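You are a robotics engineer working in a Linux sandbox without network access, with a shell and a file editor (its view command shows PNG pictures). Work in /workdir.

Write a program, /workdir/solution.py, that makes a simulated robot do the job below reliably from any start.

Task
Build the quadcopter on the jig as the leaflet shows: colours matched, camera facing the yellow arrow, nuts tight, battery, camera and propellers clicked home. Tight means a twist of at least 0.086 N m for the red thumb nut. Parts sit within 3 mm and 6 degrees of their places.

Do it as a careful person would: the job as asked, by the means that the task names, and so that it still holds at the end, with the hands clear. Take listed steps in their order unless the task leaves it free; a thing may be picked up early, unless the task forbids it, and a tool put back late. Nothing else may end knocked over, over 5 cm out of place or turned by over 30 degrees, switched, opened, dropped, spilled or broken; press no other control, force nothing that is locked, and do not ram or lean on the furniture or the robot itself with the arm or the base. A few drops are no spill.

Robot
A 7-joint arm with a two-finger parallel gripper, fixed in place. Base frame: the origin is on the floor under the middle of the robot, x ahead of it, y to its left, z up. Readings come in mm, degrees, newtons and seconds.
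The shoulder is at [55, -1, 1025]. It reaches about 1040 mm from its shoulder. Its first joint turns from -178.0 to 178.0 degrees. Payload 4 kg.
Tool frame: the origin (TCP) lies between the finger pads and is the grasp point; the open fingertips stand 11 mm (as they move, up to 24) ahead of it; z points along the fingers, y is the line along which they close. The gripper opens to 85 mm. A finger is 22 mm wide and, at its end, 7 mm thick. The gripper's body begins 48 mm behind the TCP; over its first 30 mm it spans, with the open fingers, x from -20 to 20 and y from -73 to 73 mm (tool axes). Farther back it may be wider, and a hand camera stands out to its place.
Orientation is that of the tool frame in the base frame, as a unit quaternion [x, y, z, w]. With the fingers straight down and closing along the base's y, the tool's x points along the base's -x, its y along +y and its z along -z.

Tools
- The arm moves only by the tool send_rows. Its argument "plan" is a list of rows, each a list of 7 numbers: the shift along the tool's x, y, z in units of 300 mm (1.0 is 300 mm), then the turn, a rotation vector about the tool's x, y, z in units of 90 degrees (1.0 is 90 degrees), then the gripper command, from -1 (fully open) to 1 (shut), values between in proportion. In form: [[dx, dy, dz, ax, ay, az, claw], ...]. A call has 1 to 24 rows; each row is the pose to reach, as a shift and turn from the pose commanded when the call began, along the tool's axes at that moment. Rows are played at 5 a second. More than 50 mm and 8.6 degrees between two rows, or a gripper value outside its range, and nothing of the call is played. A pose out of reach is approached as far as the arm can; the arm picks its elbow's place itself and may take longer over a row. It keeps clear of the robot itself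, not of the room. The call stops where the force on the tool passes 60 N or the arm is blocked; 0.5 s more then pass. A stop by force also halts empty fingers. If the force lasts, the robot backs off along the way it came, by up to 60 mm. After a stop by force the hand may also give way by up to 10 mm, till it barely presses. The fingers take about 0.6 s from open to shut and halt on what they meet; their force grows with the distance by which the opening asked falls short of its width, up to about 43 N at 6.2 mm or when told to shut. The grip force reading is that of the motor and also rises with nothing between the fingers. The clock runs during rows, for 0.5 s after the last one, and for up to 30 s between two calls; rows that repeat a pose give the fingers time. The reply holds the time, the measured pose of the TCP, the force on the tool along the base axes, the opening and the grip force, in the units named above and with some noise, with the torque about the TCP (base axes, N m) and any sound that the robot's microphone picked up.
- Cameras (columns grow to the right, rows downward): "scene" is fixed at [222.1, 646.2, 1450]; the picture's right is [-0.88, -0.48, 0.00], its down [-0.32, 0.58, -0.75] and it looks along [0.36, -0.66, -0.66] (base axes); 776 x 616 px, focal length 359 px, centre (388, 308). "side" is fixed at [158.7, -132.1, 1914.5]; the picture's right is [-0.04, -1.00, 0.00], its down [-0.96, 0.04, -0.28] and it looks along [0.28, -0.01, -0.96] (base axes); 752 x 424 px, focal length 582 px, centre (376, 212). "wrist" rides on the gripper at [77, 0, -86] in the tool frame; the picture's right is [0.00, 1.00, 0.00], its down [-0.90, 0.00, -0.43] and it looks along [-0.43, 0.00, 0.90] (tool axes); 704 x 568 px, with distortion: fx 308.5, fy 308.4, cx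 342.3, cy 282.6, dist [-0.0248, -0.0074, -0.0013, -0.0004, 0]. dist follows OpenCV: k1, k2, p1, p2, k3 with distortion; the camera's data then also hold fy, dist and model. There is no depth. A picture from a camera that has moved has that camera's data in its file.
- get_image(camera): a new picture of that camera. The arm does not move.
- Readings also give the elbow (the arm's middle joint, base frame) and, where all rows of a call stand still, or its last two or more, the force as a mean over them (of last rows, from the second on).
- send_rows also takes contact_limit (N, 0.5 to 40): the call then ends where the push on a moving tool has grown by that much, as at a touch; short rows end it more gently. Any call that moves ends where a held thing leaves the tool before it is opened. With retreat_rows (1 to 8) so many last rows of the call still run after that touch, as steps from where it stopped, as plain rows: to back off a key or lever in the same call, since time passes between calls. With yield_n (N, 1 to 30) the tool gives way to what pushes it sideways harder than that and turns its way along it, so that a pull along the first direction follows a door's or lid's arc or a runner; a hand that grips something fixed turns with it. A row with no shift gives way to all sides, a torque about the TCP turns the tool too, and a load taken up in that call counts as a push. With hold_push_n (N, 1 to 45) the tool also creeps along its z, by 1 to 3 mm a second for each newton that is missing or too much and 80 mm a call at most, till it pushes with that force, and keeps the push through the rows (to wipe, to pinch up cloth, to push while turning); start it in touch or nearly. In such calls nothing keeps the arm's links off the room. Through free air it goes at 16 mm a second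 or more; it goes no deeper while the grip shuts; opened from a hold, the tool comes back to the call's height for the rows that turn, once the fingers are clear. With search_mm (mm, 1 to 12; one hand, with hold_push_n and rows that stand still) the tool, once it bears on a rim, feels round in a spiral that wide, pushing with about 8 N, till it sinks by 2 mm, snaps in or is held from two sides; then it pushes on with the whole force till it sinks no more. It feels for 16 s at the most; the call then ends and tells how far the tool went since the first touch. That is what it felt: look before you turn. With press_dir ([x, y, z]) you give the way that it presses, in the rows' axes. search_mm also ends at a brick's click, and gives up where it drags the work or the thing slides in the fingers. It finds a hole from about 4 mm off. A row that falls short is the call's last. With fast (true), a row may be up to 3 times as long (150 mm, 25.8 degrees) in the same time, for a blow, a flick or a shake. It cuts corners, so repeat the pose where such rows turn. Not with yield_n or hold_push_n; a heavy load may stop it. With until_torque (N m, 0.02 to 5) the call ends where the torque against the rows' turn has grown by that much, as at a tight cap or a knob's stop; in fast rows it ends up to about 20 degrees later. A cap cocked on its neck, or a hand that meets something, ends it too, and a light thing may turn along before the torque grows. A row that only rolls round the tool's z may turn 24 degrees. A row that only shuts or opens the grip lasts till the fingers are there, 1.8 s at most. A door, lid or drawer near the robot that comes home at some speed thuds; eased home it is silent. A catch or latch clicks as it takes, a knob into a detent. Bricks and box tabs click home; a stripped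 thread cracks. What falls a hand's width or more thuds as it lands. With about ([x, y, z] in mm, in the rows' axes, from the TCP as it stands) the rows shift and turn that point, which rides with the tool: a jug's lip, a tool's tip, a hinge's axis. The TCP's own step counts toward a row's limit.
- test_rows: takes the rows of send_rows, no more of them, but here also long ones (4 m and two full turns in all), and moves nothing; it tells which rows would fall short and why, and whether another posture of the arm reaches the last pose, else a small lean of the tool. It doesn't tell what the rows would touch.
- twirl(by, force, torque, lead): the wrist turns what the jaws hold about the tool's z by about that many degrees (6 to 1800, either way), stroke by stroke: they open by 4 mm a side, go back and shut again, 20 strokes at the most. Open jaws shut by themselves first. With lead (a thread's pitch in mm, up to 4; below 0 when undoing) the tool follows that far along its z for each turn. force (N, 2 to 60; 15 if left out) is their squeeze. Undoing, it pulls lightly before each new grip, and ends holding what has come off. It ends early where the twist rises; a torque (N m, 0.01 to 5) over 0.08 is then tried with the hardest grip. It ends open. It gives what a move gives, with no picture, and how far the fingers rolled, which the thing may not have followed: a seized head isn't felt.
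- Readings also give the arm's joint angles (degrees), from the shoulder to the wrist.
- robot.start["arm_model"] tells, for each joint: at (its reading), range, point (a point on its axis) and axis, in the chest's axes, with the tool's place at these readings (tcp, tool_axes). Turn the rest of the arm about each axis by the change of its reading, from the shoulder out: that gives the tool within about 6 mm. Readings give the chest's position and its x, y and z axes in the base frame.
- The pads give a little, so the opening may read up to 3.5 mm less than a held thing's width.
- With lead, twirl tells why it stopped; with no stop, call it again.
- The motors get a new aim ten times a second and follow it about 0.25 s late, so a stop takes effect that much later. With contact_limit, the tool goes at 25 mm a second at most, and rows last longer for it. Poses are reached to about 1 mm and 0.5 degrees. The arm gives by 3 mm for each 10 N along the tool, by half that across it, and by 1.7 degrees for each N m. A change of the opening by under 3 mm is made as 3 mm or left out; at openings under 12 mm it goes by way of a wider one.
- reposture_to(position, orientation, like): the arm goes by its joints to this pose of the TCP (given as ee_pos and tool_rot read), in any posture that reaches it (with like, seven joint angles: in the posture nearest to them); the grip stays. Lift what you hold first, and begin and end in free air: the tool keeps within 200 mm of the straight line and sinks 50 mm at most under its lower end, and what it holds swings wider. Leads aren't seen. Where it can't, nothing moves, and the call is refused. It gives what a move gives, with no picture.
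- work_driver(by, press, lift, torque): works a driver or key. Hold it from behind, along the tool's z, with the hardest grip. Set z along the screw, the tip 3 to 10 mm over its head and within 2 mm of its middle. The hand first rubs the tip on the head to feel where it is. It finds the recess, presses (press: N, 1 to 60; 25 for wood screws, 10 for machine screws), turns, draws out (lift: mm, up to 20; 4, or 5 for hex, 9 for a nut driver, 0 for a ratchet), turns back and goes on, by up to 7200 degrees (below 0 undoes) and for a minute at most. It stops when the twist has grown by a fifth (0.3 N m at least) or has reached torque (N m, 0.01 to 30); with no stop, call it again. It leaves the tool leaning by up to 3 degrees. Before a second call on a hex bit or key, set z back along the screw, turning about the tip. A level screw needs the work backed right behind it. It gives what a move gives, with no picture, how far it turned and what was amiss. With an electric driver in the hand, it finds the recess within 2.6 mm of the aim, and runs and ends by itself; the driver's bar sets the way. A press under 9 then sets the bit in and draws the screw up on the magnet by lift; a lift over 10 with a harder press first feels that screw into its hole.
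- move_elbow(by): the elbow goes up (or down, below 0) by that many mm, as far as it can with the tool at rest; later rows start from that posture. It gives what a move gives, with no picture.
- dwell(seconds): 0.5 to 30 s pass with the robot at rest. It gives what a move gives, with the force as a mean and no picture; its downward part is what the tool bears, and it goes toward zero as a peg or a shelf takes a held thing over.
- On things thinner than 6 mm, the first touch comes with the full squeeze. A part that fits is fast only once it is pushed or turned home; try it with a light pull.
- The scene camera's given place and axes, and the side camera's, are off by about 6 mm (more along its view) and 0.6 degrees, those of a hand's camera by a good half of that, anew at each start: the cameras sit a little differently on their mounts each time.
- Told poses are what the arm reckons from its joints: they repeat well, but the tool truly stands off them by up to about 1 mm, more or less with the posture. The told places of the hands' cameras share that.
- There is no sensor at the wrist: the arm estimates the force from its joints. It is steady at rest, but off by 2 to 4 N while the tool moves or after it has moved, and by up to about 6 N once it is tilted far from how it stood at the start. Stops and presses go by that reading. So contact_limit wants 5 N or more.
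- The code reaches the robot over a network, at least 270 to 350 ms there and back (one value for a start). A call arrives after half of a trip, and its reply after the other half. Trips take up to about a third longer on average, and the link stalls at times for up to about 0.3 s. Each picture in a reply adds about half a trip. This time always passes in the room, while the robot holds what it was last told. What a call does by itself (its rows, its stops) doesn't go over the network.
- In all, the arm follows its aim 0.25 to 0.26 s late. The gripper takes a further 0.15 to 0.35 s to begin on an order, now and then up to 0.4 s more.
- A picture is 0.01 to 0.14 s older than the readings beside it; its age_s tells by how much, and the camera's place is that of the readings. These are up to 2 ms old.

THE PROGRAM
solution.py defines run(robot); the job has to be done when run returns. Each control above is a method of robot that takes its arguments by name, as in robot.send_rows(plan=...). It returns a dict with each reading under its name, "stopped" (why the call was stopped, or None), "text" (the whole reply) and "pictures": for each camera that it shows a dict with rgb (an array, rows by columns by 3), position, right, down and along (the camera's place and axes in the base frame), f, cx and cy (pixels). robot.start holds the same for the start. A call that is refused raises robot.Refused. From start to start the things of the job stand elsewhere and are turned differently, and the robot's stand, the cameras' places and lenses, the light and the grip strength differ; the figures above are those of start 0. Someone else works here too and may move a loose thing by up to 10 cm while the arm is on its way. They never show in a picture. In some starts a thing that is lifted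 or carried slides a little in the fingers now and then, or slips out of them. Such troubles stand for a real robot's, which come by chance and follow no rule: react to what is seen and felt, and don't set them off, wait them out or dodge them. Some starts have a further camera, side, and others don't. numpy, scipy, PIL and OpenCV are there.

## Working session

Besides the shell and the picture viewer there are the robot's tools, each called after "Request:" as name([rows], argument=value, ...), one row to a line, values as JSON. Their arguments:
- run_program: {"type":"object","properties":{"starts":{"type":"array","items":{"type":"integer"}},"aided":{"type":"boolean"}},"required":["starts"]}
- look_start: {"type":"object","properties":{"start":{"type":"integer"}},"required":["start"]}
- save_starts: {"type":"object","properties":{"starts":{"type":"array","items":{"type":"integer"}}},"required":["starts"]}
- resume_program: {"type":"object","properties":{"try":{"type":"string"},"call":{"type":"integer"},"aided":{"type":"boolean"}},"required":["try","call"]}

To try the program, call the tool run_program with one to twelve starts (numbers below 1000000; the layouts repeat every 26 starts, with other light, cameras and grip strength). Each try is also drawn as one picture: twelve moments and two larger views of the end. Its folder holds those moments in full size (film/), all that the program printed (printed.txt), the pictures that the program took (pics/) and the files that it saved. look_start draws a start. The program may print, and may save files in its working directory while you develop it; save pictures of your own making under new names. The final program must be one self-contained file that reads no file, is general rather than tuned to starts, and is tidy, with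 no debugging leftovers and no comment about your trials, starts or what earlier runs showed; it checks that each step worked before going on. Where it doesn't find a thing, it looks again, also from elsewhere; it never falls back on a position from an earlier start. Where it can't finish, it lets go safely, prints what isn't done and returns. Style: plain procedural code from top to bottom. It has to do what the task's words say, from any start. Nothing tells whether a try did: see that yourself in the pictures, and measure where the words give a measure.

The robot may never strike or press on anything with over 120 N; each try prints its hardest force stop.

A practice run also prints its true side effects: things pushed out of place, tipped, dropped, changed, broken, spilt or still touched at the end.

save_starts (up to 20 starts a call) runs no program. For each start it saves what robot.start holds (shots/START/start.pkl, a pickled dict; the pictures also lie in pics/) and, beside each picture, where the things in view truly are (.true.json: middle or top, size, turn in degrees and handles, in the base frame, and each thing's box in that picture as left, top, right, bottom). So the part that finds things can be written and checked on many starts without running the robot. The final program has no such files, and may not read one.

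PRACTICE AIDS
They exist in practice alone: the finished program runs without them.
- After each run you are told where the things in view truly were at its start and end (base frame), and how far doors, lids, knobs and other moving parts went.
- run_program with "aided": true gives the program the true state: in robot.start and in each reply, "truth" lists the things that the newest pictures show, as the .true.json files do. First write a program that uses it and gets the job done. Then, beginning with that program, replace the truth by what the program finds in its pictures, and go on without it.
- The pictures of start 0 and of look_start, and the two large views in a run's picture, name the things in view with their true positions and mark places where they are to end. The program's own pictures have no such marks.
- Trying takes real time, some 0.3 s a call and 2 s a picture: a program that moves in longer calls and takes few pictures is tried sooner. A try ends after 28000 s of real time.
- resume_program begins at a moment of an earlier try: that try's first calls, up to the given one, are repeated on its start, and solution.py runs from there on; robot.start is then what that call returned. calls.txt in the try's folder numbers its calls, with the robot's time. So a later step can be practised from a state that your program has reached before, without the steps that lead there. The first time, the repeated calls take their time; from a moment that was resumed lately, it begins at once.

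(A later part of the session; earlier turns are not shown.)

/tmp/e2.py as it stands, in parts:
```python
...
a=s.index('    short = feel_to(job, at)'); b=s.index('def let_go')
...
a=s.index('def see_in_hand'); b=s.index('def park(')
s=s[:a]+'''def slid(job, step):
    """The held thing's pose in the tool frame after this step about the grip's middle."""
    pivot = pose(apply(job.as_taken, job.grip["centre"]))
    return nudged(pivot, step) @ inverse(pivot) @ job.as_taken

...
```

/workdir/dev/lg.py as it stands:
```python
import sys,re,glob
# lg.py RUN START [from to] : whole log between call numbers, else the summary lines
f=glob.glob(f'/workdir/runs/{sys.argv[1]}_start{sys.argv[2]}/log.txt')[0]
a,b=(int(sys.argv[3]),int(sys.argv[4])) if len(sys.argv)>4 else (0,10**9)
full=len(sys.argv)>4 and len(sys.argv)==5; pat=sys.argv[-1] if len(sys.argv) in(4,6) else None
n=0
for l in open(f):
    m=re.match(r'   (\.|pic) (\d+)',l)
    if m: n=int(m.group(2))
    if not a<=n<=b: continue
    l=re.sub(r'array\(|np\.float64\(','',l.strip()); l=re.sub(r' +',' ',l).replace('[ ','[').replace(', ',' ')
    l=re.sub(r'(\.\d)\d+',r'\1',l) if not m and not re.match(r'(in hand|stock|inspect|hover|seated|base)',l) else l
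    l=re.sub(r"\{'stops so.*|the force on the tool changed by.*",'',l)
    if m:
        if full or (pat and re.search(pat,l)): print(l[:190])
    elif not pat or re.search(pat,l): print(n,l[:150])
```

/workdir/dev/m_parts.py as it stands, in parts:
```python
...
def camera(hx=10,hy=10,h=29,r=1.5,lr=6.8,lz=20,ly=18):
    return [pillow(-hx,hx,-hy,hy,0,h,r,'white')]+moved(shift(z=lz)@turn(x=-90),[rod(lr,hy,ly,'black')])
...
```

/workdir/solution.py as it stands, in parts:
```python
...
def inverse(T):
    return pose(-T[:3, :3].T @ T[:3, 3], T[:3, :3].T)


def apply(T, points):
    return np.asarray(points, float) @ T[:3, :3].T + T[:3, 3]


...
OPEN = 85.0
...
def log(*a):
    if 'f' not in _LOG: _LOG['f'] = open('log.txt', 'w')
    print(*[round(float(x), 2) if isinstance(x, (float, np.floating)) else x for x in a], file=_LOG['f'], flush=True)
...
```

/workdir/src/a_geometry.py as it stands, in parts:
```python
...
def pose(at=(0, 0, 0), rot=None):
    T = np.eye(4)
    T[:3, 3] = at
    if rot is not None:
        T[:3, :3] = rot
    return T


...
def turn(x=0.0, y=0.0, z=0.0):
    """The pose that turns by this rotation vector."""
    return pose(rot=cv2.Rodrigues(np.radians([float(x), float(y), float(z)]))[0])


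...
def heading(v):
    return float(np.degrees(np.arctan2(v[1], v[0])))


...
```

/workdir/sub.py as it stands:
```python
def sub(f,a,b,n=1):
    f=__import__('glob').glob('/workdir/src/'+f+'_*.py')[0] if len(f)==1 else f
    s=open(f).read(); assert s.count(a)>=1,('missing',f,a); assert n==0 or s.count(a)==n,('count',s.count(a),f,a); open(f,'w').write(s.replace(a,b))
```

```bash
cd /workdir && sed -n 1,160p src/a_geometry.py
```

```text
import functools
import itertools
from types import SimpleNamespace

import cv2
import numpy as np
from scipy.ndimage import distance_transform_edt
from scipy.spatial import ConvexHull, cKDTree
from scipy.spatial.transform import Rotation

UP = np.array([0.0, 0.0, 1.0])


# ---------------------------------------------------------------- poses (4 x 4, mm, degrees)

def pose(at=(0, 0, 0), rot=None):
    T = np.eye(4)
    T[:3, 3] = at
    if rot is not None:
        T[:3, :3] = rot
    return T


def shift(x=0.0, y=0.0, z=0.0):
    return pose((x, y, z))


def turn(x=0.0, y=0.0, z=0.0):
    """The pose that turns by this rotation vector."""
    return pose(rot=cv2.Rodrigues(np.radians([float(x), float(y), float(z)]))[0])


def lifted(T, height):
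    return shift(z=height) @ T


def inverse(T):
    return pose(-T[:3, :3].T @ T[:3, 3], T[:3, :3].T)


def apply(T, points):
    return np.asarray(points, float) @ T[:3, :3].T + T[:3, 3]


def unit(v):
    return v / np.maximum(np.linalg.norm(v, axis=-1, keepdims=True), 1e-12)


def rotvec(T):
    return Rotation.from_matrix(T[:3, :3]).as_rotvec(degrees=True)


def angle_between(a, b):
    return float(np.degrees(np.arccos(np.clip(unit(a) @ unit(b), -1, 1))))


def heading(v):
    return float(np.degrees(np.arctan2(v[1], v[0])))


def apart(A, B):
    """Distance and angle between two poses."""
    return float(np.linalg.norm(A[:3, 3] - B[:3, 3])), float(np.linalg.norm(rotvec(inverse(A) @ B)))


def nudged(T, step):
    """T shifted by step[:3] and turned about its own origin by step[3:], both in the outer axes."""
    return pose(T[:3, 3] + step[:3], turn(*step[3:])[:3, :3] @ T[:3, :3])


def offset(T, origin):
    """The step that nudges origin into T."""
    return np.r_[T[:3, 3] - origin[:3, 3], rotvec(T @ inverse(origin))]


def between(A, B, share):
    return nudged(A, offset(B, A) * share)


# ---------------------------------------------------------------- shapes: unions of convex solids

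def solid(corners, paint):
    return np.asarray(corners, float), paint


def prism(outline, z0, z1, paint):
    return solid([(x, y, z) for x, y in outline for z in (z0, z1)], paint)


def block(x0, x1, y0, y1, z0, z1, paint):
    return prism([(x0, y0), (x1, y0), (x1, y1), (x0, y1)], z0, z1, paint)


def lathe(profile, paint, x=0.0, y=0.0, sides=16):
    """A round solid from (radius, height) pairs."""
    a = np.arange(sides) * 2 * np.pi / sides
    return solid([(x + r * np.cos(t), y + r * np.sin(t), z) for r, z in profile for t in a], paint)


def rod(radius, z0, z1, paint, x=0.0, y=0.0, sides=16):
    return lathe([(radius, z0), (radius, z1)], paint, x, y, sides)


def rounded(half_x, half_y, radius):
    a = np.radians([0, 30, 60, 90])
    return [(sx * (half_x - radius + radius * np.cos(t)), sy * (half_y - radius + radius * np.sin(t)))
            for sx in (-1, 1) for sy in (-1, 1) for t in a]


def moved(T, solids):
    return [(apply(T, corners), paint) for corners, paint in solids]


def make_shape(solids, spacing=2.0):
    """Face planes of every solid, and points along every edge with the two faces that meet there."""
    all_planes, edges = [], []
    for index, (corners, _) in enumerate(solids):
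        hull = ConvexHull(corners)
        planes = hull.equations[np.unique(hull.equations.round(5) + 0.0, axis=0, return_index=True)[1]]
        all_planes.append(planes)
        for i, triangle in enumerate(hull.simplices):
            for k, j in enumerate(hull.neighbors[i]):
                n1, n2 = hull.equations[i, :3], hull.equations[j, :3]
                if j > i and n1 @ n2 < 0.9999:
                    a, b = corners[np.delete(triangle, k)]
                    length = np.linalg.norm(b - a)
                    count = max(1, round(length / spacing))
                    for share in (np.arange(count) + 0.5) / count:
                        edges.append(np.r_[a + (b - a) * share, (b - a) / length, n1, n2, index])
    edges = np.array(edges)
    corners = np.vstack([c for c, _ in solids])
    return {"solids": solids, "paint": np.array([p for _, p in solids]), "corners": corners,
            "planes": np.vstack(all_planes), "first": np.cumsum([0] + [len(p) for p in all_planes[:-1]]),
            "point": edges[:, 0:3], "tangent": edges[:, 3:6], "n1": edges[:, 6:9], "n2": edges[:, 9:12],
            "rim": np.vstack([edges[:, 0:3], corners]), "box": np.array([corners.min(axis=0), corners.max(axis=0)]),
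            "radius": float(np.linalg.norm(corners, axis=1).max())}


def cast(shape, origin, rays):
    """First hit of each ray: distance in ray lengths (inf for none), solid and face normal."""
    planes, first = shape["planes"], shape["first"]
    height = planes[:, :3] @ origin + planes[:, 3]
    slope = rays @ planes[:, :3].T
    slope[np.abs(slope) < 1e-12] = 1e-12
    t = -height / slope
    entering = np.where(slope < 0, t, -np.inf)
    enter = np.maximum.reduceat(entering, first, axis=1)
    leave = np.minimum.reduceat(np.where(slope > 0, t, np.inf), first, axis=1)
    enter = np.where((enter < leave) & (enter > 0), enter, np.inf)
    which = enter.argmin(axis=1)
    reach = enter[np.arange(len(rays)), which]
    return reach, which, planes[(entering == reach[:, None]).argmax(axis=1), :3]


def clearance(shape, points):
    """How far each point lies outside the shape, at least (below zero: inside)."""
    height = points @ shape["planes"][:, :3].T + shape["planes"][:, 3]
    return np.maximum.reduceat(height, shape["first"], axis=1).min(axis=1)
```

```bash
cd /workdir
python - <<'E'
from sub import sub
sub('e','''        turned = np.array([turn(z=yaw) @ pose(-lie["mark"]) for yaw in lie["yaws"]])
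        poses = np.repeat(turned[None], len(marks), axis=0)''','''        turned = np.float32([turn(z=yaw) @ pose(-lie["mark"]) for yaw in lie["yaws"]])
        poses = np.repeat(turned[None], len(marks), axis=0)''')
sub('e','''poses[i:i + 8000])
                                            for i in range(0, len(poses), 8000)])''','''poses[i:i + 2000])
                                            for i in range(0, len(poses), 2000)])''')
sub('e','''        best += [(score, T @ lie["pose"]) for score, T in distinct]''','''        best += [(score, pose(T[:3, 3]) @ turn(z=heading(np.float64(T[:3, 0]))) @ lie["pose"]) for score, T in distinct]''')
sub('i','''    thing["pose"] = here
''','''    thing["pose"], thing["views"] = here, []
''')
E
sed -i 's/^L=find_leaflet.*$//' /tmp/m.py; python /tmp/m.py; grep -n '"views"' src/*
```

```text
kit 130 123 2
survey 184 184 2
jig 275 263 5
stock 322 316 84
hands 322 317 89
src/h_planning.py:65:    maps = [(view, paint_map(view, "wood")) for view in thing["views"]]
src/i_handling.py:84:            thing["pose"], thing["views"] = T, views
src/i_handling.py:98:    T, _ = refine(kind, thing["views"] + [view], thing["pose"], rest, (3, 2, 2))
src/i_handling.py:99:    T = settle(kind, thing["views"] + [view], T, rest, kind["heights"][:1 if thing["dropped"] else None])
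src/i_handling.py:105:    thing["pose"], thing["views"] = here, []
src/j_job.py:209:    job.things += [{"name": name, "kind": job.kit[name], "pose": None, "placed": False, "dropped": False, "tried": [], "views": []}
```

```bash
cd /workdir && for s in 118 109 122 123 127 115 108; do echo == $s; python dev/lg.py 024 $s "TROUBLE|twirled|searched|pop"; done 2>&1 | cut -c1-120 | awk '/twirled/{printf "%s ", $0; next} {print}'
```

```text
== 118
234 twirled 2201.0 True 254 TROUBLE no grip on the nut
280 searched nut [-0.8 -1.1 4.4 0.1 0.5 0.2]
295 twirled 2206.0 True 331 twirled 2131.0 True 371 twirled 2162.0 True 486 searched green propeller [-0.5 -1.6 0.8 0.2 -0.1 -1.3]
== 109
219 TROUBLE the nut slipped out of the fingers
303 twirled 2162.0 True 340 twirled 2131.0 True 380 twirled 2162.0 True 420 twirled 2216.0 True 447 searched battery [-1.8 -1.8 0.3 0.1 0.7 -0.4]
473 TROUBLE the part doesn't sit in the fingers as it should
628 searched green propeller [-2.5 -2.4 0.9 1.2 -1.0 -0.6]
668 searched orange propeller [0.0 -1.4 1.3 -0.9 -0.4 0.3]
== 122
70 TROUBLE the nut was in the way
266 twirled 2162.0 True 308 twirled 2206.0 True 348 twirled 2182.0 True 374 searched nut [-2.2 0.0 3.8 0.5 -0.9 0.1]
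390 twirled 2171.0 True 464 TROUBLE the arm stopped on its way: None
== 123
238 twirled 2162.0 True 279 twirled 2201.0 True 319 twirled 2181.0 True 359 twirled 2162.0 True 409 TROUBLE the camera has slid in the fingers
== 127
97 TROUBLE the nut was in the way
110 TROUBLE the green arm has moved
== 115
230 twirled 2177.0 True 271 twirled 2162.0 True 311 twirled 2162.0 True == 108
242 twirled 2171.0 True 284 twirled 2162.0 True 324 twirled 2162.0 True 364 twirled 2171.0 True 
```

```bash
cd /workdir && python dev/lg.py 024 118 243 256 | cut -c1-170; echo; python dev/lg.py 024 109 462 480 | cut -c1-170; echo; python dev/lg.py 024 122 459 468 | cut -c1-170
```

```text
. 243 travel<look_from 731.5 [363.7 574.7 828.9] F [0.1 -1.4 -0.5] gap 84.6 0.1 q [54 51 -16 72 15 47 -4]
pic 244
. 245 travel<look_from 734.6 [261.9 617.7 830.1] F [0.6 -0.7 1.1] gap 84.6 0.0 q [66 50 -13 72 15 47 -15]
pic 246
246 inspect nut 1.0 ([0.06 0.32 -0.14]) [332.67 634.01 747.08]) [-0. -0. 1.]))
246 plan nut 0.8 512 ((0 0 2.3) 2.5 0 0 0 8.0) 4.0) -30)
. 247 travel<pick_up 745.8 [330.4 630.8 809.5] F [-1.0 -1.0 0.9] gap 84.6 0.1 q [63 66 -12 39 11 76 -12]
pic 248
248 hover nut 0.86 [0.14 -0.13 -0.03 -0. -0. 0.26] [0.08 -0.16 -0. 0. 0. -0.02]
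. 249 set_gap<pick_up<take 748.4 [330.4 631.0 810.1] F [-0.1 -1.1 1.0] gap 26.5 0.1 q [63 66 -12 39 11 76 -12]
. 250 move<pick_up 749.7 [330.6 630.3 807.4] F [0.6 -0.5 0.6] gap 26.5 0.1 q [63 66 -12 39 11 75 -12]
. 251 feel_to<pick_up 752.7 [331.2 630.6 769.6] F [0.4 -3.9 2.8] gap 26.5 0.1 q [63 69 -12 41 12 71 -12]
. 252 set_gap<pick_up<take 754.3 [331.2 630.7 770.0] F [0.9 -3.2 2.5] gap 0.0 31.4 q [63 69 -12 41 12 71 -12]
252 grip nut -0.1 0.0 17.4 [0.0 -0. 0.2 -0.0 0.1 0.3]
. 253 set_gap<let_go<pick_up 756.0 [331.2 630.7 769.9] F [0.7 -3.3 2.5] gap 26.9 0.0 q [63 69 -12 41 12 71 -12]
. 254 draw_back<let_go 757.5 [330.7 630.3 809.9] F [-0.5 -2.2 0.1] gap 26.9 0.1 q [63 66 -12 39 11 76 -11]
254 TROUBLE no grip on the nut
. 255 recover<build 759.0 [331.1 630.9 822.8] F [0.8 -0.8 1.3] gap 26.9 0.1 q [63 66 -12 38 11 77 -11]
. 256 set_gap<look_at<inspect 761.0 [331.0 631.0 823.5] F [0.6 -1.3 0.8] gap 85.0 0.1 q [63 66 -12 38 11 77 -11]

pic 462
. 463 travel<look_from 1737.7 [675.4 233.0 835.9] F [1.6 -0.3 0.4] gap 85.2 0.1 q [25 59 11 50 -10 72 9]
pic 464
464 inspect camera 0.86 ([-0.9  -0.25 0.28]) [675.71 291.18 750.28]) [0.95 -0.32 -0. ]))
464 plan camera inf 1500 None
464 plan camera inf 1500 None
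464 plan camera inf 1500 None
464 plan camera inf 1500 None
464 plan camera inf 1500 None
464 plan camera inf 1500 None
464 plan camera inf 1500 None
464 plan camera inf 1500 None
464 plan camera 0.0 1462 ((0 0 0) 2.5 0 0 0 14.0) 0.0) -162)
. 465 travel<pick_up 1742.9 [675.7 291.7 808.5] F [1.1 -2.3 0.7] gap 85.2 0.0 q [26 64 2 42 -2 74 47]
pic 466
466 hover camera 0.93 [0.11 -0.21 -0.28 0. 0. 0.42] [0.05 -0.17 -0. -0. 0. -0.04]
. 467 set_gap<pick_up<take 1745.7 [675.7 291.6 808.5] F [1.0 -2.3 0.8] gap 37.6 0.0 q [26 64 2 42 -2 74 47]
. 468 move<pick_up 1746.8 [675.6 290.4 804.9] F [0.7 -1.2 1.5] gap 37.6 0.1 q [26 65 2 42 -2 74 47]
. 469 feel_to<pick_up 1749.8 [675.9 290.7 768.5] F [0.8 -1.7 1.6] gap 37.6 0.1 q [26 67 2 44 -2 69 47]
. 470 set_gap<pick_up<take 1751.3 [675.9 290.7 768.7] F [0.7 -1.8 1.8] gap 28.7 40.6 q [26 67 2 44 -2 69 47]
470 grip camera 0.3 28.7 28.8 [0.0 -0.1 0.5 -0.1 0.0 0.1]
pic 471
471 hold camera 0.0 [0. 0. 0. 0. 0. 0.]
. 472 set_gap<let_go<note_hold 1753.5 [675.8 290.7 768.6] F [0.9 -1.6 1.5] gap 37.6 0.0 q [26 67 2 44 -2 69 47]
. 473 draw_back<let_go 1754.9 [675.9 291.1 808.4] F [-0.1 -3.3 0.2] gap 37.6 0.2 q [26 64 2 42 -1 74 47]
473 TROUBLE the part doesn't sit in the fingers as it should
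. 474 recover<build 1756.1 [676.0 290.5 821.4] F [-0.5 -1.0 -0.2] gap 37.6 0.1 q [26 64 2 41 -1 76 47]
. 475 set_gap<look_at<inspect 1757.8 [676.3 290.7 822.3] F [-0.3 -1.1 0.3] gap 84.8 0.1 q [26 64 2 41 -1 76 47]
. 476 travel<look_from 1760.6 [675.2 233.0 836.5] F [1.4 -1.5 -0.2] gap 84.8 0.1 q [24 58 10 50 -9 72 9]
pic 477
. 478 travel<look_from 1763.2 [627.5 332.8 835.8] F [0.5 -2.3 1.0] gap 84.8 0.0 q [35 59 12 50 -10 72 0]
pic 479
479 inspect camera 0.79 ([-0.03 0.47 0.03]) [675.9  291.25 750.03]) [0.95 -0.32 0. ]))
479 plan camera inf 1500 None
479 plan camera inf 1500 None
479 plan camera inf 1500 None
479 plan camera inf 1500 None
479 plan camera inf 1500 None
479 plan camera inf 1500 None
479 plan camera inf 1500 None
479 plan camera inf 1500 None
479 plan camera 0.7 1378 ((0 4.1 5.1) 2.5 0 0 0 12.0) 0.0) -90)
. 480 travel<pick_up 1769.0 [682.2 292.9 805.6] F [0.3 -1.0 0.8] gap 84.8 0.1 q [31 66 19 40 -18 76 -37]

. 459 feel_to<pick_up 1545.7 [-2.0 545.8 766.7] F [0.6 -0.9 -0.8] gap 37.6 0.1 q [104 81 -30 35 53 109 -151]
. 460 set_gap<pick_up<take 1547.5 [-1.7 545.6 766.8] F [0.7 -0.6 -0.3] gap 28.4 48.4 q [104 81 -30 35 53 109 -151]
460 grip camera 0.6 28.4 28.3 [-0.1 -0.1 0.5 0.0 -0.1 -0.0]
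pic 461
461 hold camera 0.6 [-0.2 -0. -0. -0. -0. -0.0]
. 462 feel_to<pick_up 1550.1 [-1.0 546.3 780.5] F [-1.3 0.2 -2.3] gap 28.4 47.6 q [104 80 -30 35 53 109 -151]
. 463 move<pick_up 1551.4 [-1.2 545.9 796.2] F [-0.9 -1.7 -1.7] gap 28.4 47.7 q [104 78 -30 35 53 111 -150]
. 464 travel<line_up 1553.1 [-23.7 557.8 821.3] F [-1.8 -0.7 -1.0] gap 28.4 48.1 q [108 80 -25 24 50 116 -144]
464 TROUBLE the arm stopped on its way: None
. 465 travel<put_down 1555.6 [174.0 490.7 792.5] F [-1.4 -2.4 -0.4] gap 28.4 47.7 q [86 65 -24 70 52 90 -154]
pic 466
466 in hand camera 0.89 [-0. -0. -0. -0. 0. 0.]
466 in hand camera 0.95 [-0.5 -0. 0.44 0.01 0. -0.13]
466 in hand camera 0.95 [-0.51 -0. 0.45 0.01 0.02 -0.13]
. 467 move<put_down 1557.6 [172.7 490.3 786.7] F [-0.9 -2.9 0.3] gap 28.4 47.8 q [86 65 -24 70 52 90 -154]
. 468 feel_to<put_down 1559.8 [173.5 490.7 766.9] F [-1.5 -1.6 1.8] gap 28.4 48.4 q [86 68 -24 69 53 89 -155]
```

```bash
cd /workdir && python dev/lg.py 024 109 210 262 "TROUBLE|inspect|plan|hover|grip|hold|STEP|in hand"| cut -c1-150; echo;  python dev/lg.py 024 109 440 448 | cut -c1-150;  python dev/lg.py 024 109 622 631 | cut -c1-150
```

```text
210 hover nut 0.86 [0.16 0.03 0.96 -0. 0. 0.68] [0.03 0.06 -0. -0. 0. 0. ]
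214 grip nut -0.4 16.8 17.4 [0.3 -0.4 0.1 -0.2 0.1 -0.1]
215 hold nut 0.9 [-0.6 0.0 -0. 0. 0. -0. ]
. 219 check_hold<travel 494.1 [390.6 199.0 849.9] F [-0.3 0.1 0.5] gap 0.0 32.7 q [27 29 -4 110 1 46 -22]
219 TROUBLE the nut slipped out of the fingers
. 226 set_gap<look_at<inspect 504.7 [517.0 125.5 875.9] F [-0.8 -0.1 -0.5] gap 85.2 0.1 q [8 27 -8 108 4 33 3]
230 inspect nut 0.33 ([6.3  128.7  38.12]) [398.17 327.77 785.2 ]) [-0.98 0.2  0.01]))
. 231 set_gap<look_at<inspect 511.7 [324.2 227.1 822.6] F [-0.9 -3.2 0.3] gap 85.2 0.0 q [44 22 3 134 6 12 -17]
236 inspect nut 0.0 False
. 237 set_gap<look_at<inspect 521.9 [432.2 173.5 835.7] F [0.1 -1.6 0.9] gap 85.2 0.0 q [9 27 -19 122 20 22 57]
242 inspect nut 0.64 ([10.43 153.12 1.75]) [402.29 352.18 748.83]) [0.99 0.13 0. ]))
. 243 set_gap<look_at<inspect 533.2 [340.2 130.2 927.4] F [-0.7 -1.4 1.2] gap 85.2 0.0 q [35 2 12 132 -4 35 -49]
247 inspect nut 0.89 ([2.34 0.03 -1.14]) [404.63 352.22 747.68]) [-0.93 0.38 0. ]))
247 plan nut inf 1500 None
247 plan nut inf 1500 None
247 plan nut inf 967 None
247 plan nut inf 967 None
247 plan nut 9.9 968 ((0 0 2.3) 0.5 45 45 0 4.7) 3.0) -90)
250 hover nut 0.84 [-0.11 -0.12 1.02 0. 0. -1.85] [0.29 -0.33 0. 0. 0. -0.07]
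254 grip nut -0.2 16.3 17.4 [-0.1 -0.3 0. 0.1 0.0 0.1]
255 hold nut 0.3 [0.0 -0. 0. -0. 0. -0. ]
262 in hand nut 0.4 [0. 0. 0. -0. 0. -0.]
262 in hand nut 0.4 [0.2 -0. -0.15 0. 0.42 0.01]
262 in hand nut 0.4 [0.2 -0. -0.15 0. 0.48 0.01]

pic 440
440 hold battery 0.8 [0.2 -0.0 -0. -0. -0. -0.1]
. 441 feel_to<pick_up 1619.7 [99.4 466.3 793.6] F [0.8 -1.5 -2.1] gap 29.9 40.7 q [72 42 -19 101 20 40 45]
. 442 move<pick_up 1620.9 [99.6 466.1 809.5] F [-0.4 -1.1 -2.2] gap 29.9 41.1 q [72 40 -20 100 19 43 46]
. 443 travel<line_up 1625.4 [543.6 196.2 831.5] F [-0.7 -1.6 0.4] gap 29.9 40.7 q [25 41 6 88 -4 50 27]
pic 444
444 in hand battery 0.59 [-0. -0. -0. 0. -0. 0.]
444 in hand battery 0.65 [-0.81 -0.02 0.96 0.01 -0.85 -0.04]
444 in hand battery 0.71 [-0.96 -0.02 1.14 0.01 -0.99 -0.09]
444 base jig 0.68 [0.66 0.01 -0. -0. -0. 0. ]
444 base deck 0.81 [-0.8 -0.49 0. 0. -0. 0. ]
. 445 move<lower_onto 1627.4 [543.8 196.7 825.4] F [-0.2 -1.2 -0.6] gap 29.9 40.5 q [25 41 5 89 -5 48 27]
. 446 feel_to<lower_onto 1629.2 [544.6 196.8 819.3] F [0.0 -0.8 1.1] gap 29.9 40.6 q [25 42 5 90 -5 48 27] stopped in row 5: touch
446 lowered battery [0.6 0.2 7.5 -0.1 -0.0 0.2]
. 447 press<lower_onto<fit_part 1634.5 [542.1 194.7 812.1] F [-1.3 -2.0 1.1] gap 29.9 40.9 q [24 43 5 90 -5 47 27] stopped in row 10: it sank and bear
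447 searched battery [-1.8 -1.8 0.3 0.1 0.7 -0.4]
. 448 press<click_home<fit_part 1638.7 [542.6 195.2 811.8] F [-4.0 -2.8 11.3] gap 29.9 40.6 q [24 43 5 90 -5 47 27]
. 622 feel_to<pick_up 2029.4 [850.8 -68.3 801.1] F [-0.8 -0.5 1.0] gap 12.8 40.9 q [-2 72 13 28 -12 64 -51]
. 623 move<pick_up 2030.7 [850.8 -68.5 816.9] F [0.5 -1.2 0.0] gap 12.8 40.7 q [-2 71 13 27 -12 66 -51]
. 624 travel<line_up 2034.4 [650.2 189.3 840.1] F [1.1 -1.4 0.7] gap 12.8 40.9 q [20 46 2 76 3 48 -19]
pic 625
625 in hand green propeller 0.93 [-0. -0. -0. 0. -0. -0.]
625 in hand green propeller 0.93 [-0.03 0.02 0.01 0.01 -0.29 -0.15]
625 in hand green propeller 0.93 [-0.03 0.02 -0. 0.01 -0.28 -0.15]
625 base jig 0.92 [1.48 -0.05 -0. -0. 0. 0. ]
. 626 move<lower_onto 2036.3 [651.7 188.7 831.6] F [0.4 -1.5 0.6] gap 12.8 40.6 q [20 47 2 76 3 47 -19]
. 627 feel_to<lower_onto 2038.4 [651.4 188.8 819.7] F [0.4 -0.5 2.7] gap 12.8 40.5 q [20 48 1 77 2 45 -18] stopped in row 6: touch
627 lowered green propeller [-0.6 -0. 5.6 0.3 0.0 0.0]
. 628 press<lower_onto<fit_part 2048.4 [649.5 186.4 815.0] F [-0.2 -0.5 3.4] gap 12.4 41.3 q [19 47 1 80 2 42 -18] stopped in row 10: it sank and bear
628 searched green propeller [-2.5 -2.4 0.9 1.2 -1.0 -0.6]
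. 629 press<click_home<fit_part 2051.4 [650.2 187.0 814.7] F [-2.5 -2.0 12.0] gap 12.4 40.9 q [19 47 1 80 2 42 -18]
. 630 press<click_home<fit_part 2054.3 [650.4 187.3 814.5] F [-6.5 -2.5 22.1] gap 12.4 40.7 q [19 47 1 80 2 41 -18]
. 631 press<click_home<fit_part 2057.3 [650.6 188.1 813.3] F [-11.8 -4.3 33.9] gap 12.4 40.9 q [19 47 1 81 2 40 -19] {'heard': 'snap'}
```

```bash
cd /workdir && cat build.py && cat > dev/r_drops.py <<'E'
# test harness: lets go of some carried parts on the way, to exercise the recovery
import sys as _sys
_rows_for, _DROPS = rows_for, {}
def rows_for(job, path):
    rows = _rows_for(job, path)
    f = _sys._getframe(2)
    if job.held and f.f_code.co_name == 'travel' and len(rows) >= 5 and f.f_back.f_code.co_name == 'line_up':
        rng = _DROPS.setdefault('rng', np.random.default_rng(int(abs(job.robot.start['ee_pos'][0]) * 10 + abs(job.camera[0, 3]) * 1000)))
        if id(job.held) not in _DROPS and rng.random() < 0.33:
            _DROPS[id(job.held)] = 1
            k = rng.integers(0, len(rows) - 3)
            for r in rows[k:k + 3]: r[6] = float(1 - 2 * min(job.gap + 12, OPEN) / OPEN)
            log('DROP', job.held['name'], k, len(rows), (path[k] @ job.in_hand)[:3, 3], apply(inverse(job.jig['pose']), (path[k] @ job.in_hand)[:3, 3]))
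    return rows
_print = print
def print(*a):
    if not str(a[0]).startswith('Trying'): _print(*a)
E
python build.py dev/r_drops.py && tail -25 solution.py | head -8
```

```text
import glob,sys,re
final='final' in sys.argv[1:]
text='\n\n'.join(open(f).read() for f in sorted(glob.glob('/workdir/src/*.py')))
if final:
    text=''.join(l for l in text.splitlines(True) if not l.rstrip().endswith('#D'))
else:
    text+='\n\n'+open('/workdir/dev/hooks.py').read()
    for f in sys.argv[1:]: text+='\n\n'+open(f).read()
open('/workdir/solution.py','w').write(text)
compile(text,'solution.py','exec'); print(text.count('\n'),'lines')
1753 lines
    import glob
    d = pickle.load(open(glob.glob('/workdir/runs/' + path + '.job')[0], 'rb')); job = SimpleNamespace(robot=robot, kit=make_kit(), **d)
    for v in job.survey: v['rgb'] = np.float32(v['rgb'])
    for t in job.things: t['kind'] = job.kit[t['name']]
    _LOG['n'] = 0; job.clicked = False
    return job
```

Request:
run_program(starts=[141,134,153,142,130,131,136,138,145,146,152,154])

```text
start 141: the program crashed; ended at 0 s after 0 calls; force stops 0; side effects: none; picture: runs/025_start141/film.png
truly, at the start (base frame, mm): studded bottom plate middle [465.0, 132.0, 762.0], turned -169.0 degrees; green motor arm middle [301.0, 498.0, 758.0], turned 14.0 degrees; orange motor arm middle [199.0, 548.0, 758.0], turned -100.0 degrees; green motor arm middle [553.0, 448.0, 758.0], turned 150.0 degrees; orange motor arm middle [356.0, 676.0, 758.0], turned 110.0 degrees; top deck middle [661.0, 221.0, 763.0], turned -40.0 degrees; red thumb nut middle [267.0, 399.0, 747.0], turned 139.0 degrees; red thumb nut middle [196.0, 788.0, 747.0], turned 46.0 degrees; red thumb nut middle [125.0, 435.0,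 747.0], turned -171.0 degrees; red thumb nut middle [60.0, 506.0, 747.0], turned 47.0 degrees; blue flight battery middle [460.0, 707.0, 753.0], turned 84.0 degrees; white nose camera middle [412.0, 564.0, 750.0], turned 93.0 degrees; green two-blade propeller middle [639.0, 61.0, 764.0], turned -73.0 degrees; orange two-blade propeller middle [695.0, 74.0, 764.0], turned -80.0 degrees; green two-blade propeller middle [808.0, 100.0, 764.0], turned -75.0 degrees; orange two-blade propeller middle [752.0, 87.0, 764.0], turned -82.0 degrees
truly, at the end (base frame, mm): studded bottom plate middle [465.0, 132.0, 762.0], turned -169.0 degrees; green motor arm middle [301.0, 498.0, 758.0], turned 14.0 degrees; orange motor arm middle [199.0, 548.0, 758.0], turned -100.0 degrees; green motor arm middle [553.0, 448.0, 758.0], turned 150.0 degrees; orange motor arm middle [356.0, 676.0, 758.0], turned 110.0 degrees; top deck middle [661.0, 221.0, 763.0], turned -40.0 degrees; red thumb nut middle [267.0, 399.0, 747.0], turned 139.0 degrees; red thumb nut middle [196.0, 788.0, 747.0], turned 46.0 degrees; red thumb nut middle [125.0, 435.0, 747.0], turned -171.0 degrees; red thumb nut middle [60.0, 506.0, 747.0], turned 47.0 degrees; blue flight battery middle [460.0, 707.0, 753.0], turned 84.0 degrees; white nose camera middle [412.0, 564.0, 750.0], turned 93.0 degrees; green two-blade propeller middle [639.0, 61.0, 764.0], turned -73.0 degrees; orange two-blade propeller middle [695.0, 74.0, 764.0], turned -80.0 degrees; green two-blade propeller middle [808.0, 100.0, 764.0], turned -75.0 degrees; orange two-blade propeller middle [752.0, 87.0, 764.0], turned -82.0 degrees
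Traceback (most recent call last):
  File "solution.py", line 1691, in run
    job = start_job(robot)
  File "solution.py", line 1087, in start_job
    take_in(job, start)
    ~~~~~~~^^^^^^^^^^^^
  File "solution.py", line 808, in take_in
    log_reply(job, reply)  #D
    ~~~~~~~~~^^^^^^^^^^^^
  File "solution.py", line 1714, in log_reply
    log('   .', _LOG['n'], '<'.join(n for n in names if n != 'play'), r['clock'], r['ee_pos'], 'F', r['contact_force'], 'gap', r['finger_gap'], r['gripper_force'], 'q', [round(q) for q in r['joint angles']], (r.get('stopped') or '').replace('the force on the tool changed by as much as was asked; the commanded pose now lies on the row\'s line, as far along as the tool got','touch'), {k: v for k, v in r.items() if k not in _STD and k != 'mean force' and not k.startswith(('stopped','out of reach','stops so'))} or '')
    ~~~^^^^^^^^^^^^^^^^^^^^^^^^^^^^^^^^^^^^^^^^^^^^^^^^^^^^^^^^^^^^^^^^^^^^^^^^^^^^^^^^^^^^^^^^^^^^^^^^^^^^^^^^^^^^^^^^^^^^^^^^^^^^^^^^^^^^^^^^^^^^^^^^^^^^^^^^^^^^^^^^^^^^^^^^^^^^^^^^^^^^^^^^^^^^^^^^^^^^^^^^^^^^^^^^^^^^^^^^^^^^^^^^^^^^^^^^^^^^^^^^^^^^^^^^^^^^^^^^^^^^^^^^^^^^^^^^^^^^^^^^^^^^^^^^^^^^^^^^^^^^^^^^^^^^^^^^^^^^^^^^^^^^^^^^^^^^^^^^^^^^^^^^^^^^^^^^^^^^^^^^^^^^^^^^^^^^^^^^^^^^^^^^^^^^^^^^^^^^^^^^^^^^^^^^^^^^^^^^^^^^^^^^^^^^^^^^^^^^^^^^^^^^^^^^^^^^^^^^^^^^^^^^^^^^^^^^^^^^^^^^^^^^^^^^^^^^^^^^^^^^^^^^^^^^^^^^
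  File "solution.py", line 1707, in log
    print(*[round(float(x), 2) if isinstance(x, (float, np.floating)) else x for x in a], file=_LOG['f'], flush=True)
    ~~~~~^^^^^^^^^^^^^^^^^^^^^^^^^^^^^^^^^^^^^^^^^^^^^^^^^^^^^^^^^^^^^^^^^^^^^^^^^^^^^^^^^^^^^^^^^^^^^^^^^^^^^^^^^^^^
TypeError: print() got an unexpected keyword argument 'file'

start 134: the program crashed; ended at 0 s after 0 calls; force stops 0; side effects: none; picture: runs/025_start134/film.png
truly, at the start (base frame, mm): studded bottom plate middle [393.0, -379.0, 763.0], turned 159.0 degrees; green motor arm middle [300.0, -197.0, 758.0], turned 117.0 degrees; orange motor arm middle [737.0, 198.0, 758.0], turned -142.0 degrees; green motor arm middle [566.0, 32.0, 758.0], turned 114.0 degrees; orange motor arm middle [445.0, 96.0, 758.0], turned 36.0 degrees; top deck middle [587.0, -419.0, 761.0], turned 178.0 degrees; red thumb nut middle [353.0, 15.0, 747.0], turned -88.0 degrees; red thumb nut middle [444.0, 23.0, 747.0], turned 8.0 degrees; red thumb nut middle [308.0, -30.0, 747.0], turned 2.0 degrees; red thumb nut middle [345.0, 280.0, 747.0], turned -169.0 degrees; blue flight battery middle [638.0, -274.0, 753.0], turned -56.0 degrees; white nose camera middle [638.0, 103.0, 750.0], turned -116.0 degrees; green two-blade propeller middle [373.0, -555.0, 764.0], turned -103.0 degrees; orange two-blade propeller middle [429.0, -573.0, 764.0], turned -110.0 degrees; green two-blade propeller middle [540.0, -607.0, 764.0], turned -105.0 degrees; orange two-blade propeller middle [484.0, -590.0, 764.0], turned -112.0 degrees
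truly, at the end (base frame, mm): studded bottom plate middle [393.0, -379.0, 763.0], turned 159.0 degrees; green motor arm middle [300.0, -197.0, 758.0], turned 117.0 degrees; orange motor arm middle [737.0, 198.0, 758.0], turned -142.0 degrees; green motor arm middle [566.0, 32.0, 758.0], turned 114.0 degrees; orange motor arm middle [445.0, 96.0, 758.0], turned 36.0 degrees; top deck middle [587.0, -419.0, 761.0], turned 178.0 degrees; red thumb nut middle [353.0, 15.0, 747.0], turned -88.0 degrees; red thumb nut middle [444.0, 23.0, 747.0], turned 8.0 degrees; red thumb nut middle [308.0, -30.0, 747.0], turned 2.0 degrees; red thumb nut middle [345.0, 280.0, 747.0], turned -169.0 degrees; blue flight battery middle [638.0, -274.0, 753.0], turned -56.0 degrees; white nose camera middle [638.0, 103.0, 750.0], turned -116.0 degrees; green two-blade propeller middle [373.0, -555.0, 764.0], turned -103.0 degrees; orange two-blade propeller middle [429.0, -573.0, 764.0], turned -110.0 degrees; green two-blade propeller middle [540.0, -607.0, 764.0], turned -105.0 degrees; orange two-blade propeller middle [484.0, -590.0, 764.0], turned -112.0 degrees
Traceback (most recent call last):
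  File "solution.py", line 1691, in run
    job = start_job(robot)
  File "solution.py", line 1087, in start_job
    take_in(job, start)
    ~~~~~~~^^^^^^^^^^^^
  File "solution.py", line 808, in take_in
    log_reply(job, reply)  #D
    ~~~~~~~~~^^^^^^^^^^^^
  File "solution.py", line 1714, in log_reply
    log('   .', _LOG['n'], '<'.join(n for n in names if n != 'play'), r['clock'], r['ee_pos'], 'F', r['contact_force'], 'gap', r['finger_gap'], r['gripper_force'], 'q', [round(q) for q in r['joint angles']], (r.get('stopped') or '').replace('the force on the tool changed by as much as was asked; the commanded pose now lies on the row\'s line, as far along as the tool got','touch'), {k: v for k, v in r.items() if k not in _STD and k != 'mean force' and not k.startswith(('stopped','out of reach','stops so'))} or '')
    ~~~^^^^^^^^^^^^^^^^^^^^^^^^^^^^^^^^^^^^^^^^^^^^^^^^^^^^^^^^^^^^^^^^^^^^^^^^^^^^^^^^^^^^^^^^^^^^^^^^^^^^^^^^^^^^^^^^^^^^^^^^^^^^^^^^^^^^^^^^^^^^^^^^^^^^^^^^^^^^^^^^^^^^^^^^^^^^^^^^^^^^^^^^^^^^^^^^^^^^^^^^^^^^^^^^^^^^^^^^^^^^^^^^^^^^^^^^^^^^^^^^^^^^^^^^^^^^^^^^^^^^^^^^^^^^^^^^^^^^^^^^^^^^^^^^^^^^^^^^^^^^^^^^^^^^^^^^^^^^^^^^^^^^^^^^^^^^^^^^^^^^^^^^^^^^^^^^^^^^^^^^^^^^^^^^^^^^^^^^^^^^^^^^^^^^^^^^^^^^^^^^^^^^^^^^^^^^^^^^^^^^^^^^^^^^^^^^^^^^^^^^^^^^^^^^^^^^^^^^^^^^^^^^^^^^^^^^^^^^^^^^^^^^^^^^^^^^^^^^^^^^^^^^^^^^^^^^
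  File "solution.py", line 1707, in log
    print(*[round(float(x), 2) if isinstance(x, (float, np.floating)) else x for x in a], file=_LOG['f'], flush=True)
    ~~~~~^^^^^^^^^^^^^^^^^^^^^^^^^^^^^^^^^^^^^^^^^^^^^^^^^^^^^^^^^^^^^^^^^^^^^^^^^^^^^^^^^^^^^^^^^^^^^^^^^^^^^^^^^^^^
TypeError: print() got an unexpected keyword argument 'file'

start 153: the program crashed; ended at 0 s after 0 calls; force stops 0; side effects: none; picture: runs/025_start153/film.png
truly, at the start (base frame, mm): studded bottom plate middle [391.0, -264.0, 763.0], turned 69.0 degrees; green motor arm middle [453.0, 474.0, 758.0], turned -74.0 degrees; orange motor arm middle [663.0, 230.0, 758.0], turned 104.0 degrees; green motor arm middle [505.0, 242.0, 758.0], turned 46.0 degrees; orange motor arm middle [386.0, 198.0, 758.0], turned 85.0 degrees; top deck middle [563.0, -297.0, 763.0], turned -94.0 degrees; red thumb nut middle [393.0, 2.0, 756.0], turned -161.0 degrees; red thumb nut middle [307.0, 69.0, 747.0], turned 55.0 degrees; red thumb nut middle [541.0, -6.0, 756.0], turned -139.0 degrees; red thumb nut middle [281.0, 271.0, 747.0], turned 27.0 degrees; blue flight battery middle [596.0, 138.0, 753.0], turned -171.0 degrees; white nose camera middle [486.0, 136.0, 750.0], turned -135.0 degrees; green two-blade propeller middle [339.0, -426.0, 764.0], turned -93.0 degrees; orange two-blade propeller middle [397.0, -433.0, 764.0], turned -100.0 degrees; green two-blade propeller middle [512.0, -447.0, 764.0], turned -95.0 degrees; orange two-blade propeller middle [455.0, -440.0, 764.0], turned -102.0 degrees
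truly, at the end (base frame, mm): studded bottom plate middle [391.0, -264.0, 763.0], turned 69.0 degrees; green motor arm middle [453.0, 474.0, 758.0], turned -74.0 degrees; orange motor arm middle [663.0, 230.0, 758.0], turned 104.0 degrees; green motor arm middle [505.0, 242.0, 758.0], turned 46.0 degrees; orange motor arm middle [386.0, 198.0, 758.0], turned 85.0 degrees; top deck middle [563.0, -297.0, 763.0], turned -94.0 degrees; red thumb nut middle [393.0, 2.0, 756.0], turned -161.0 degrees; red thumb nut middle [307.0, 69.0, 747.0], turned 55.0 degrees; red thumb nut middle [541.0, -6.0, 756.0], turned -139.0 degrees; red thumb nut middle [281.0, 271.0, 747.0], turned 27.0 degrees; blue flight battery middle [596.0, 138.0, 753.0], turned -171.0 degrees; white nose camera middle [486.0, 136.0, 750.0], turned -135.0 degrees; green two-blade propeller middle [339.0, -426.0, 764.0], turned -93.0 degrees; orange two-blade propeller middle [397.0, -433.0, 764.0], turned -100.0 degrees; green two-blade propeller middle [512.0, -447.0, 764.0], turned -95.0 degrees; orange two-blade propeller middle [455.0, -440.0, 764.0], turned -102.0 degrees
Traceback (most recent call last):
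  File "solution.py", line 1691, in run
    job = start_job(robot)
  File "solution.py", line 1087, in start_job
    take_in(job, start)
    ~~~~~~~^^^^^^^^^^^^
  File "solution.py", line 808, in take_in
    log_reply(job, reply)  #D
    ~~~~~~~~~^^^^^^^^^^^^
  File "solution.py", line 1714, in log_reply
    log('   .', _LOG['n'], '<'.join(n for n in names if n != 'play'), r['clock'], r['ee_pos'], 'F', r['contact_force'], 'gap', r['finger_gap'], r['gripper_force'], 'q', [round(q) for q in r['joint angles']], (r.get('stopped') or '').replace('the force on the tool changed by as much as was asked; the commanded pose now lies on the row\'s line, as far along as the tool got','touch'), {k: v for k, v in r.items() if k not in _STD and k != 'mean force' and not k.startswith(('stopped','out of reach','stops so'))} or '')
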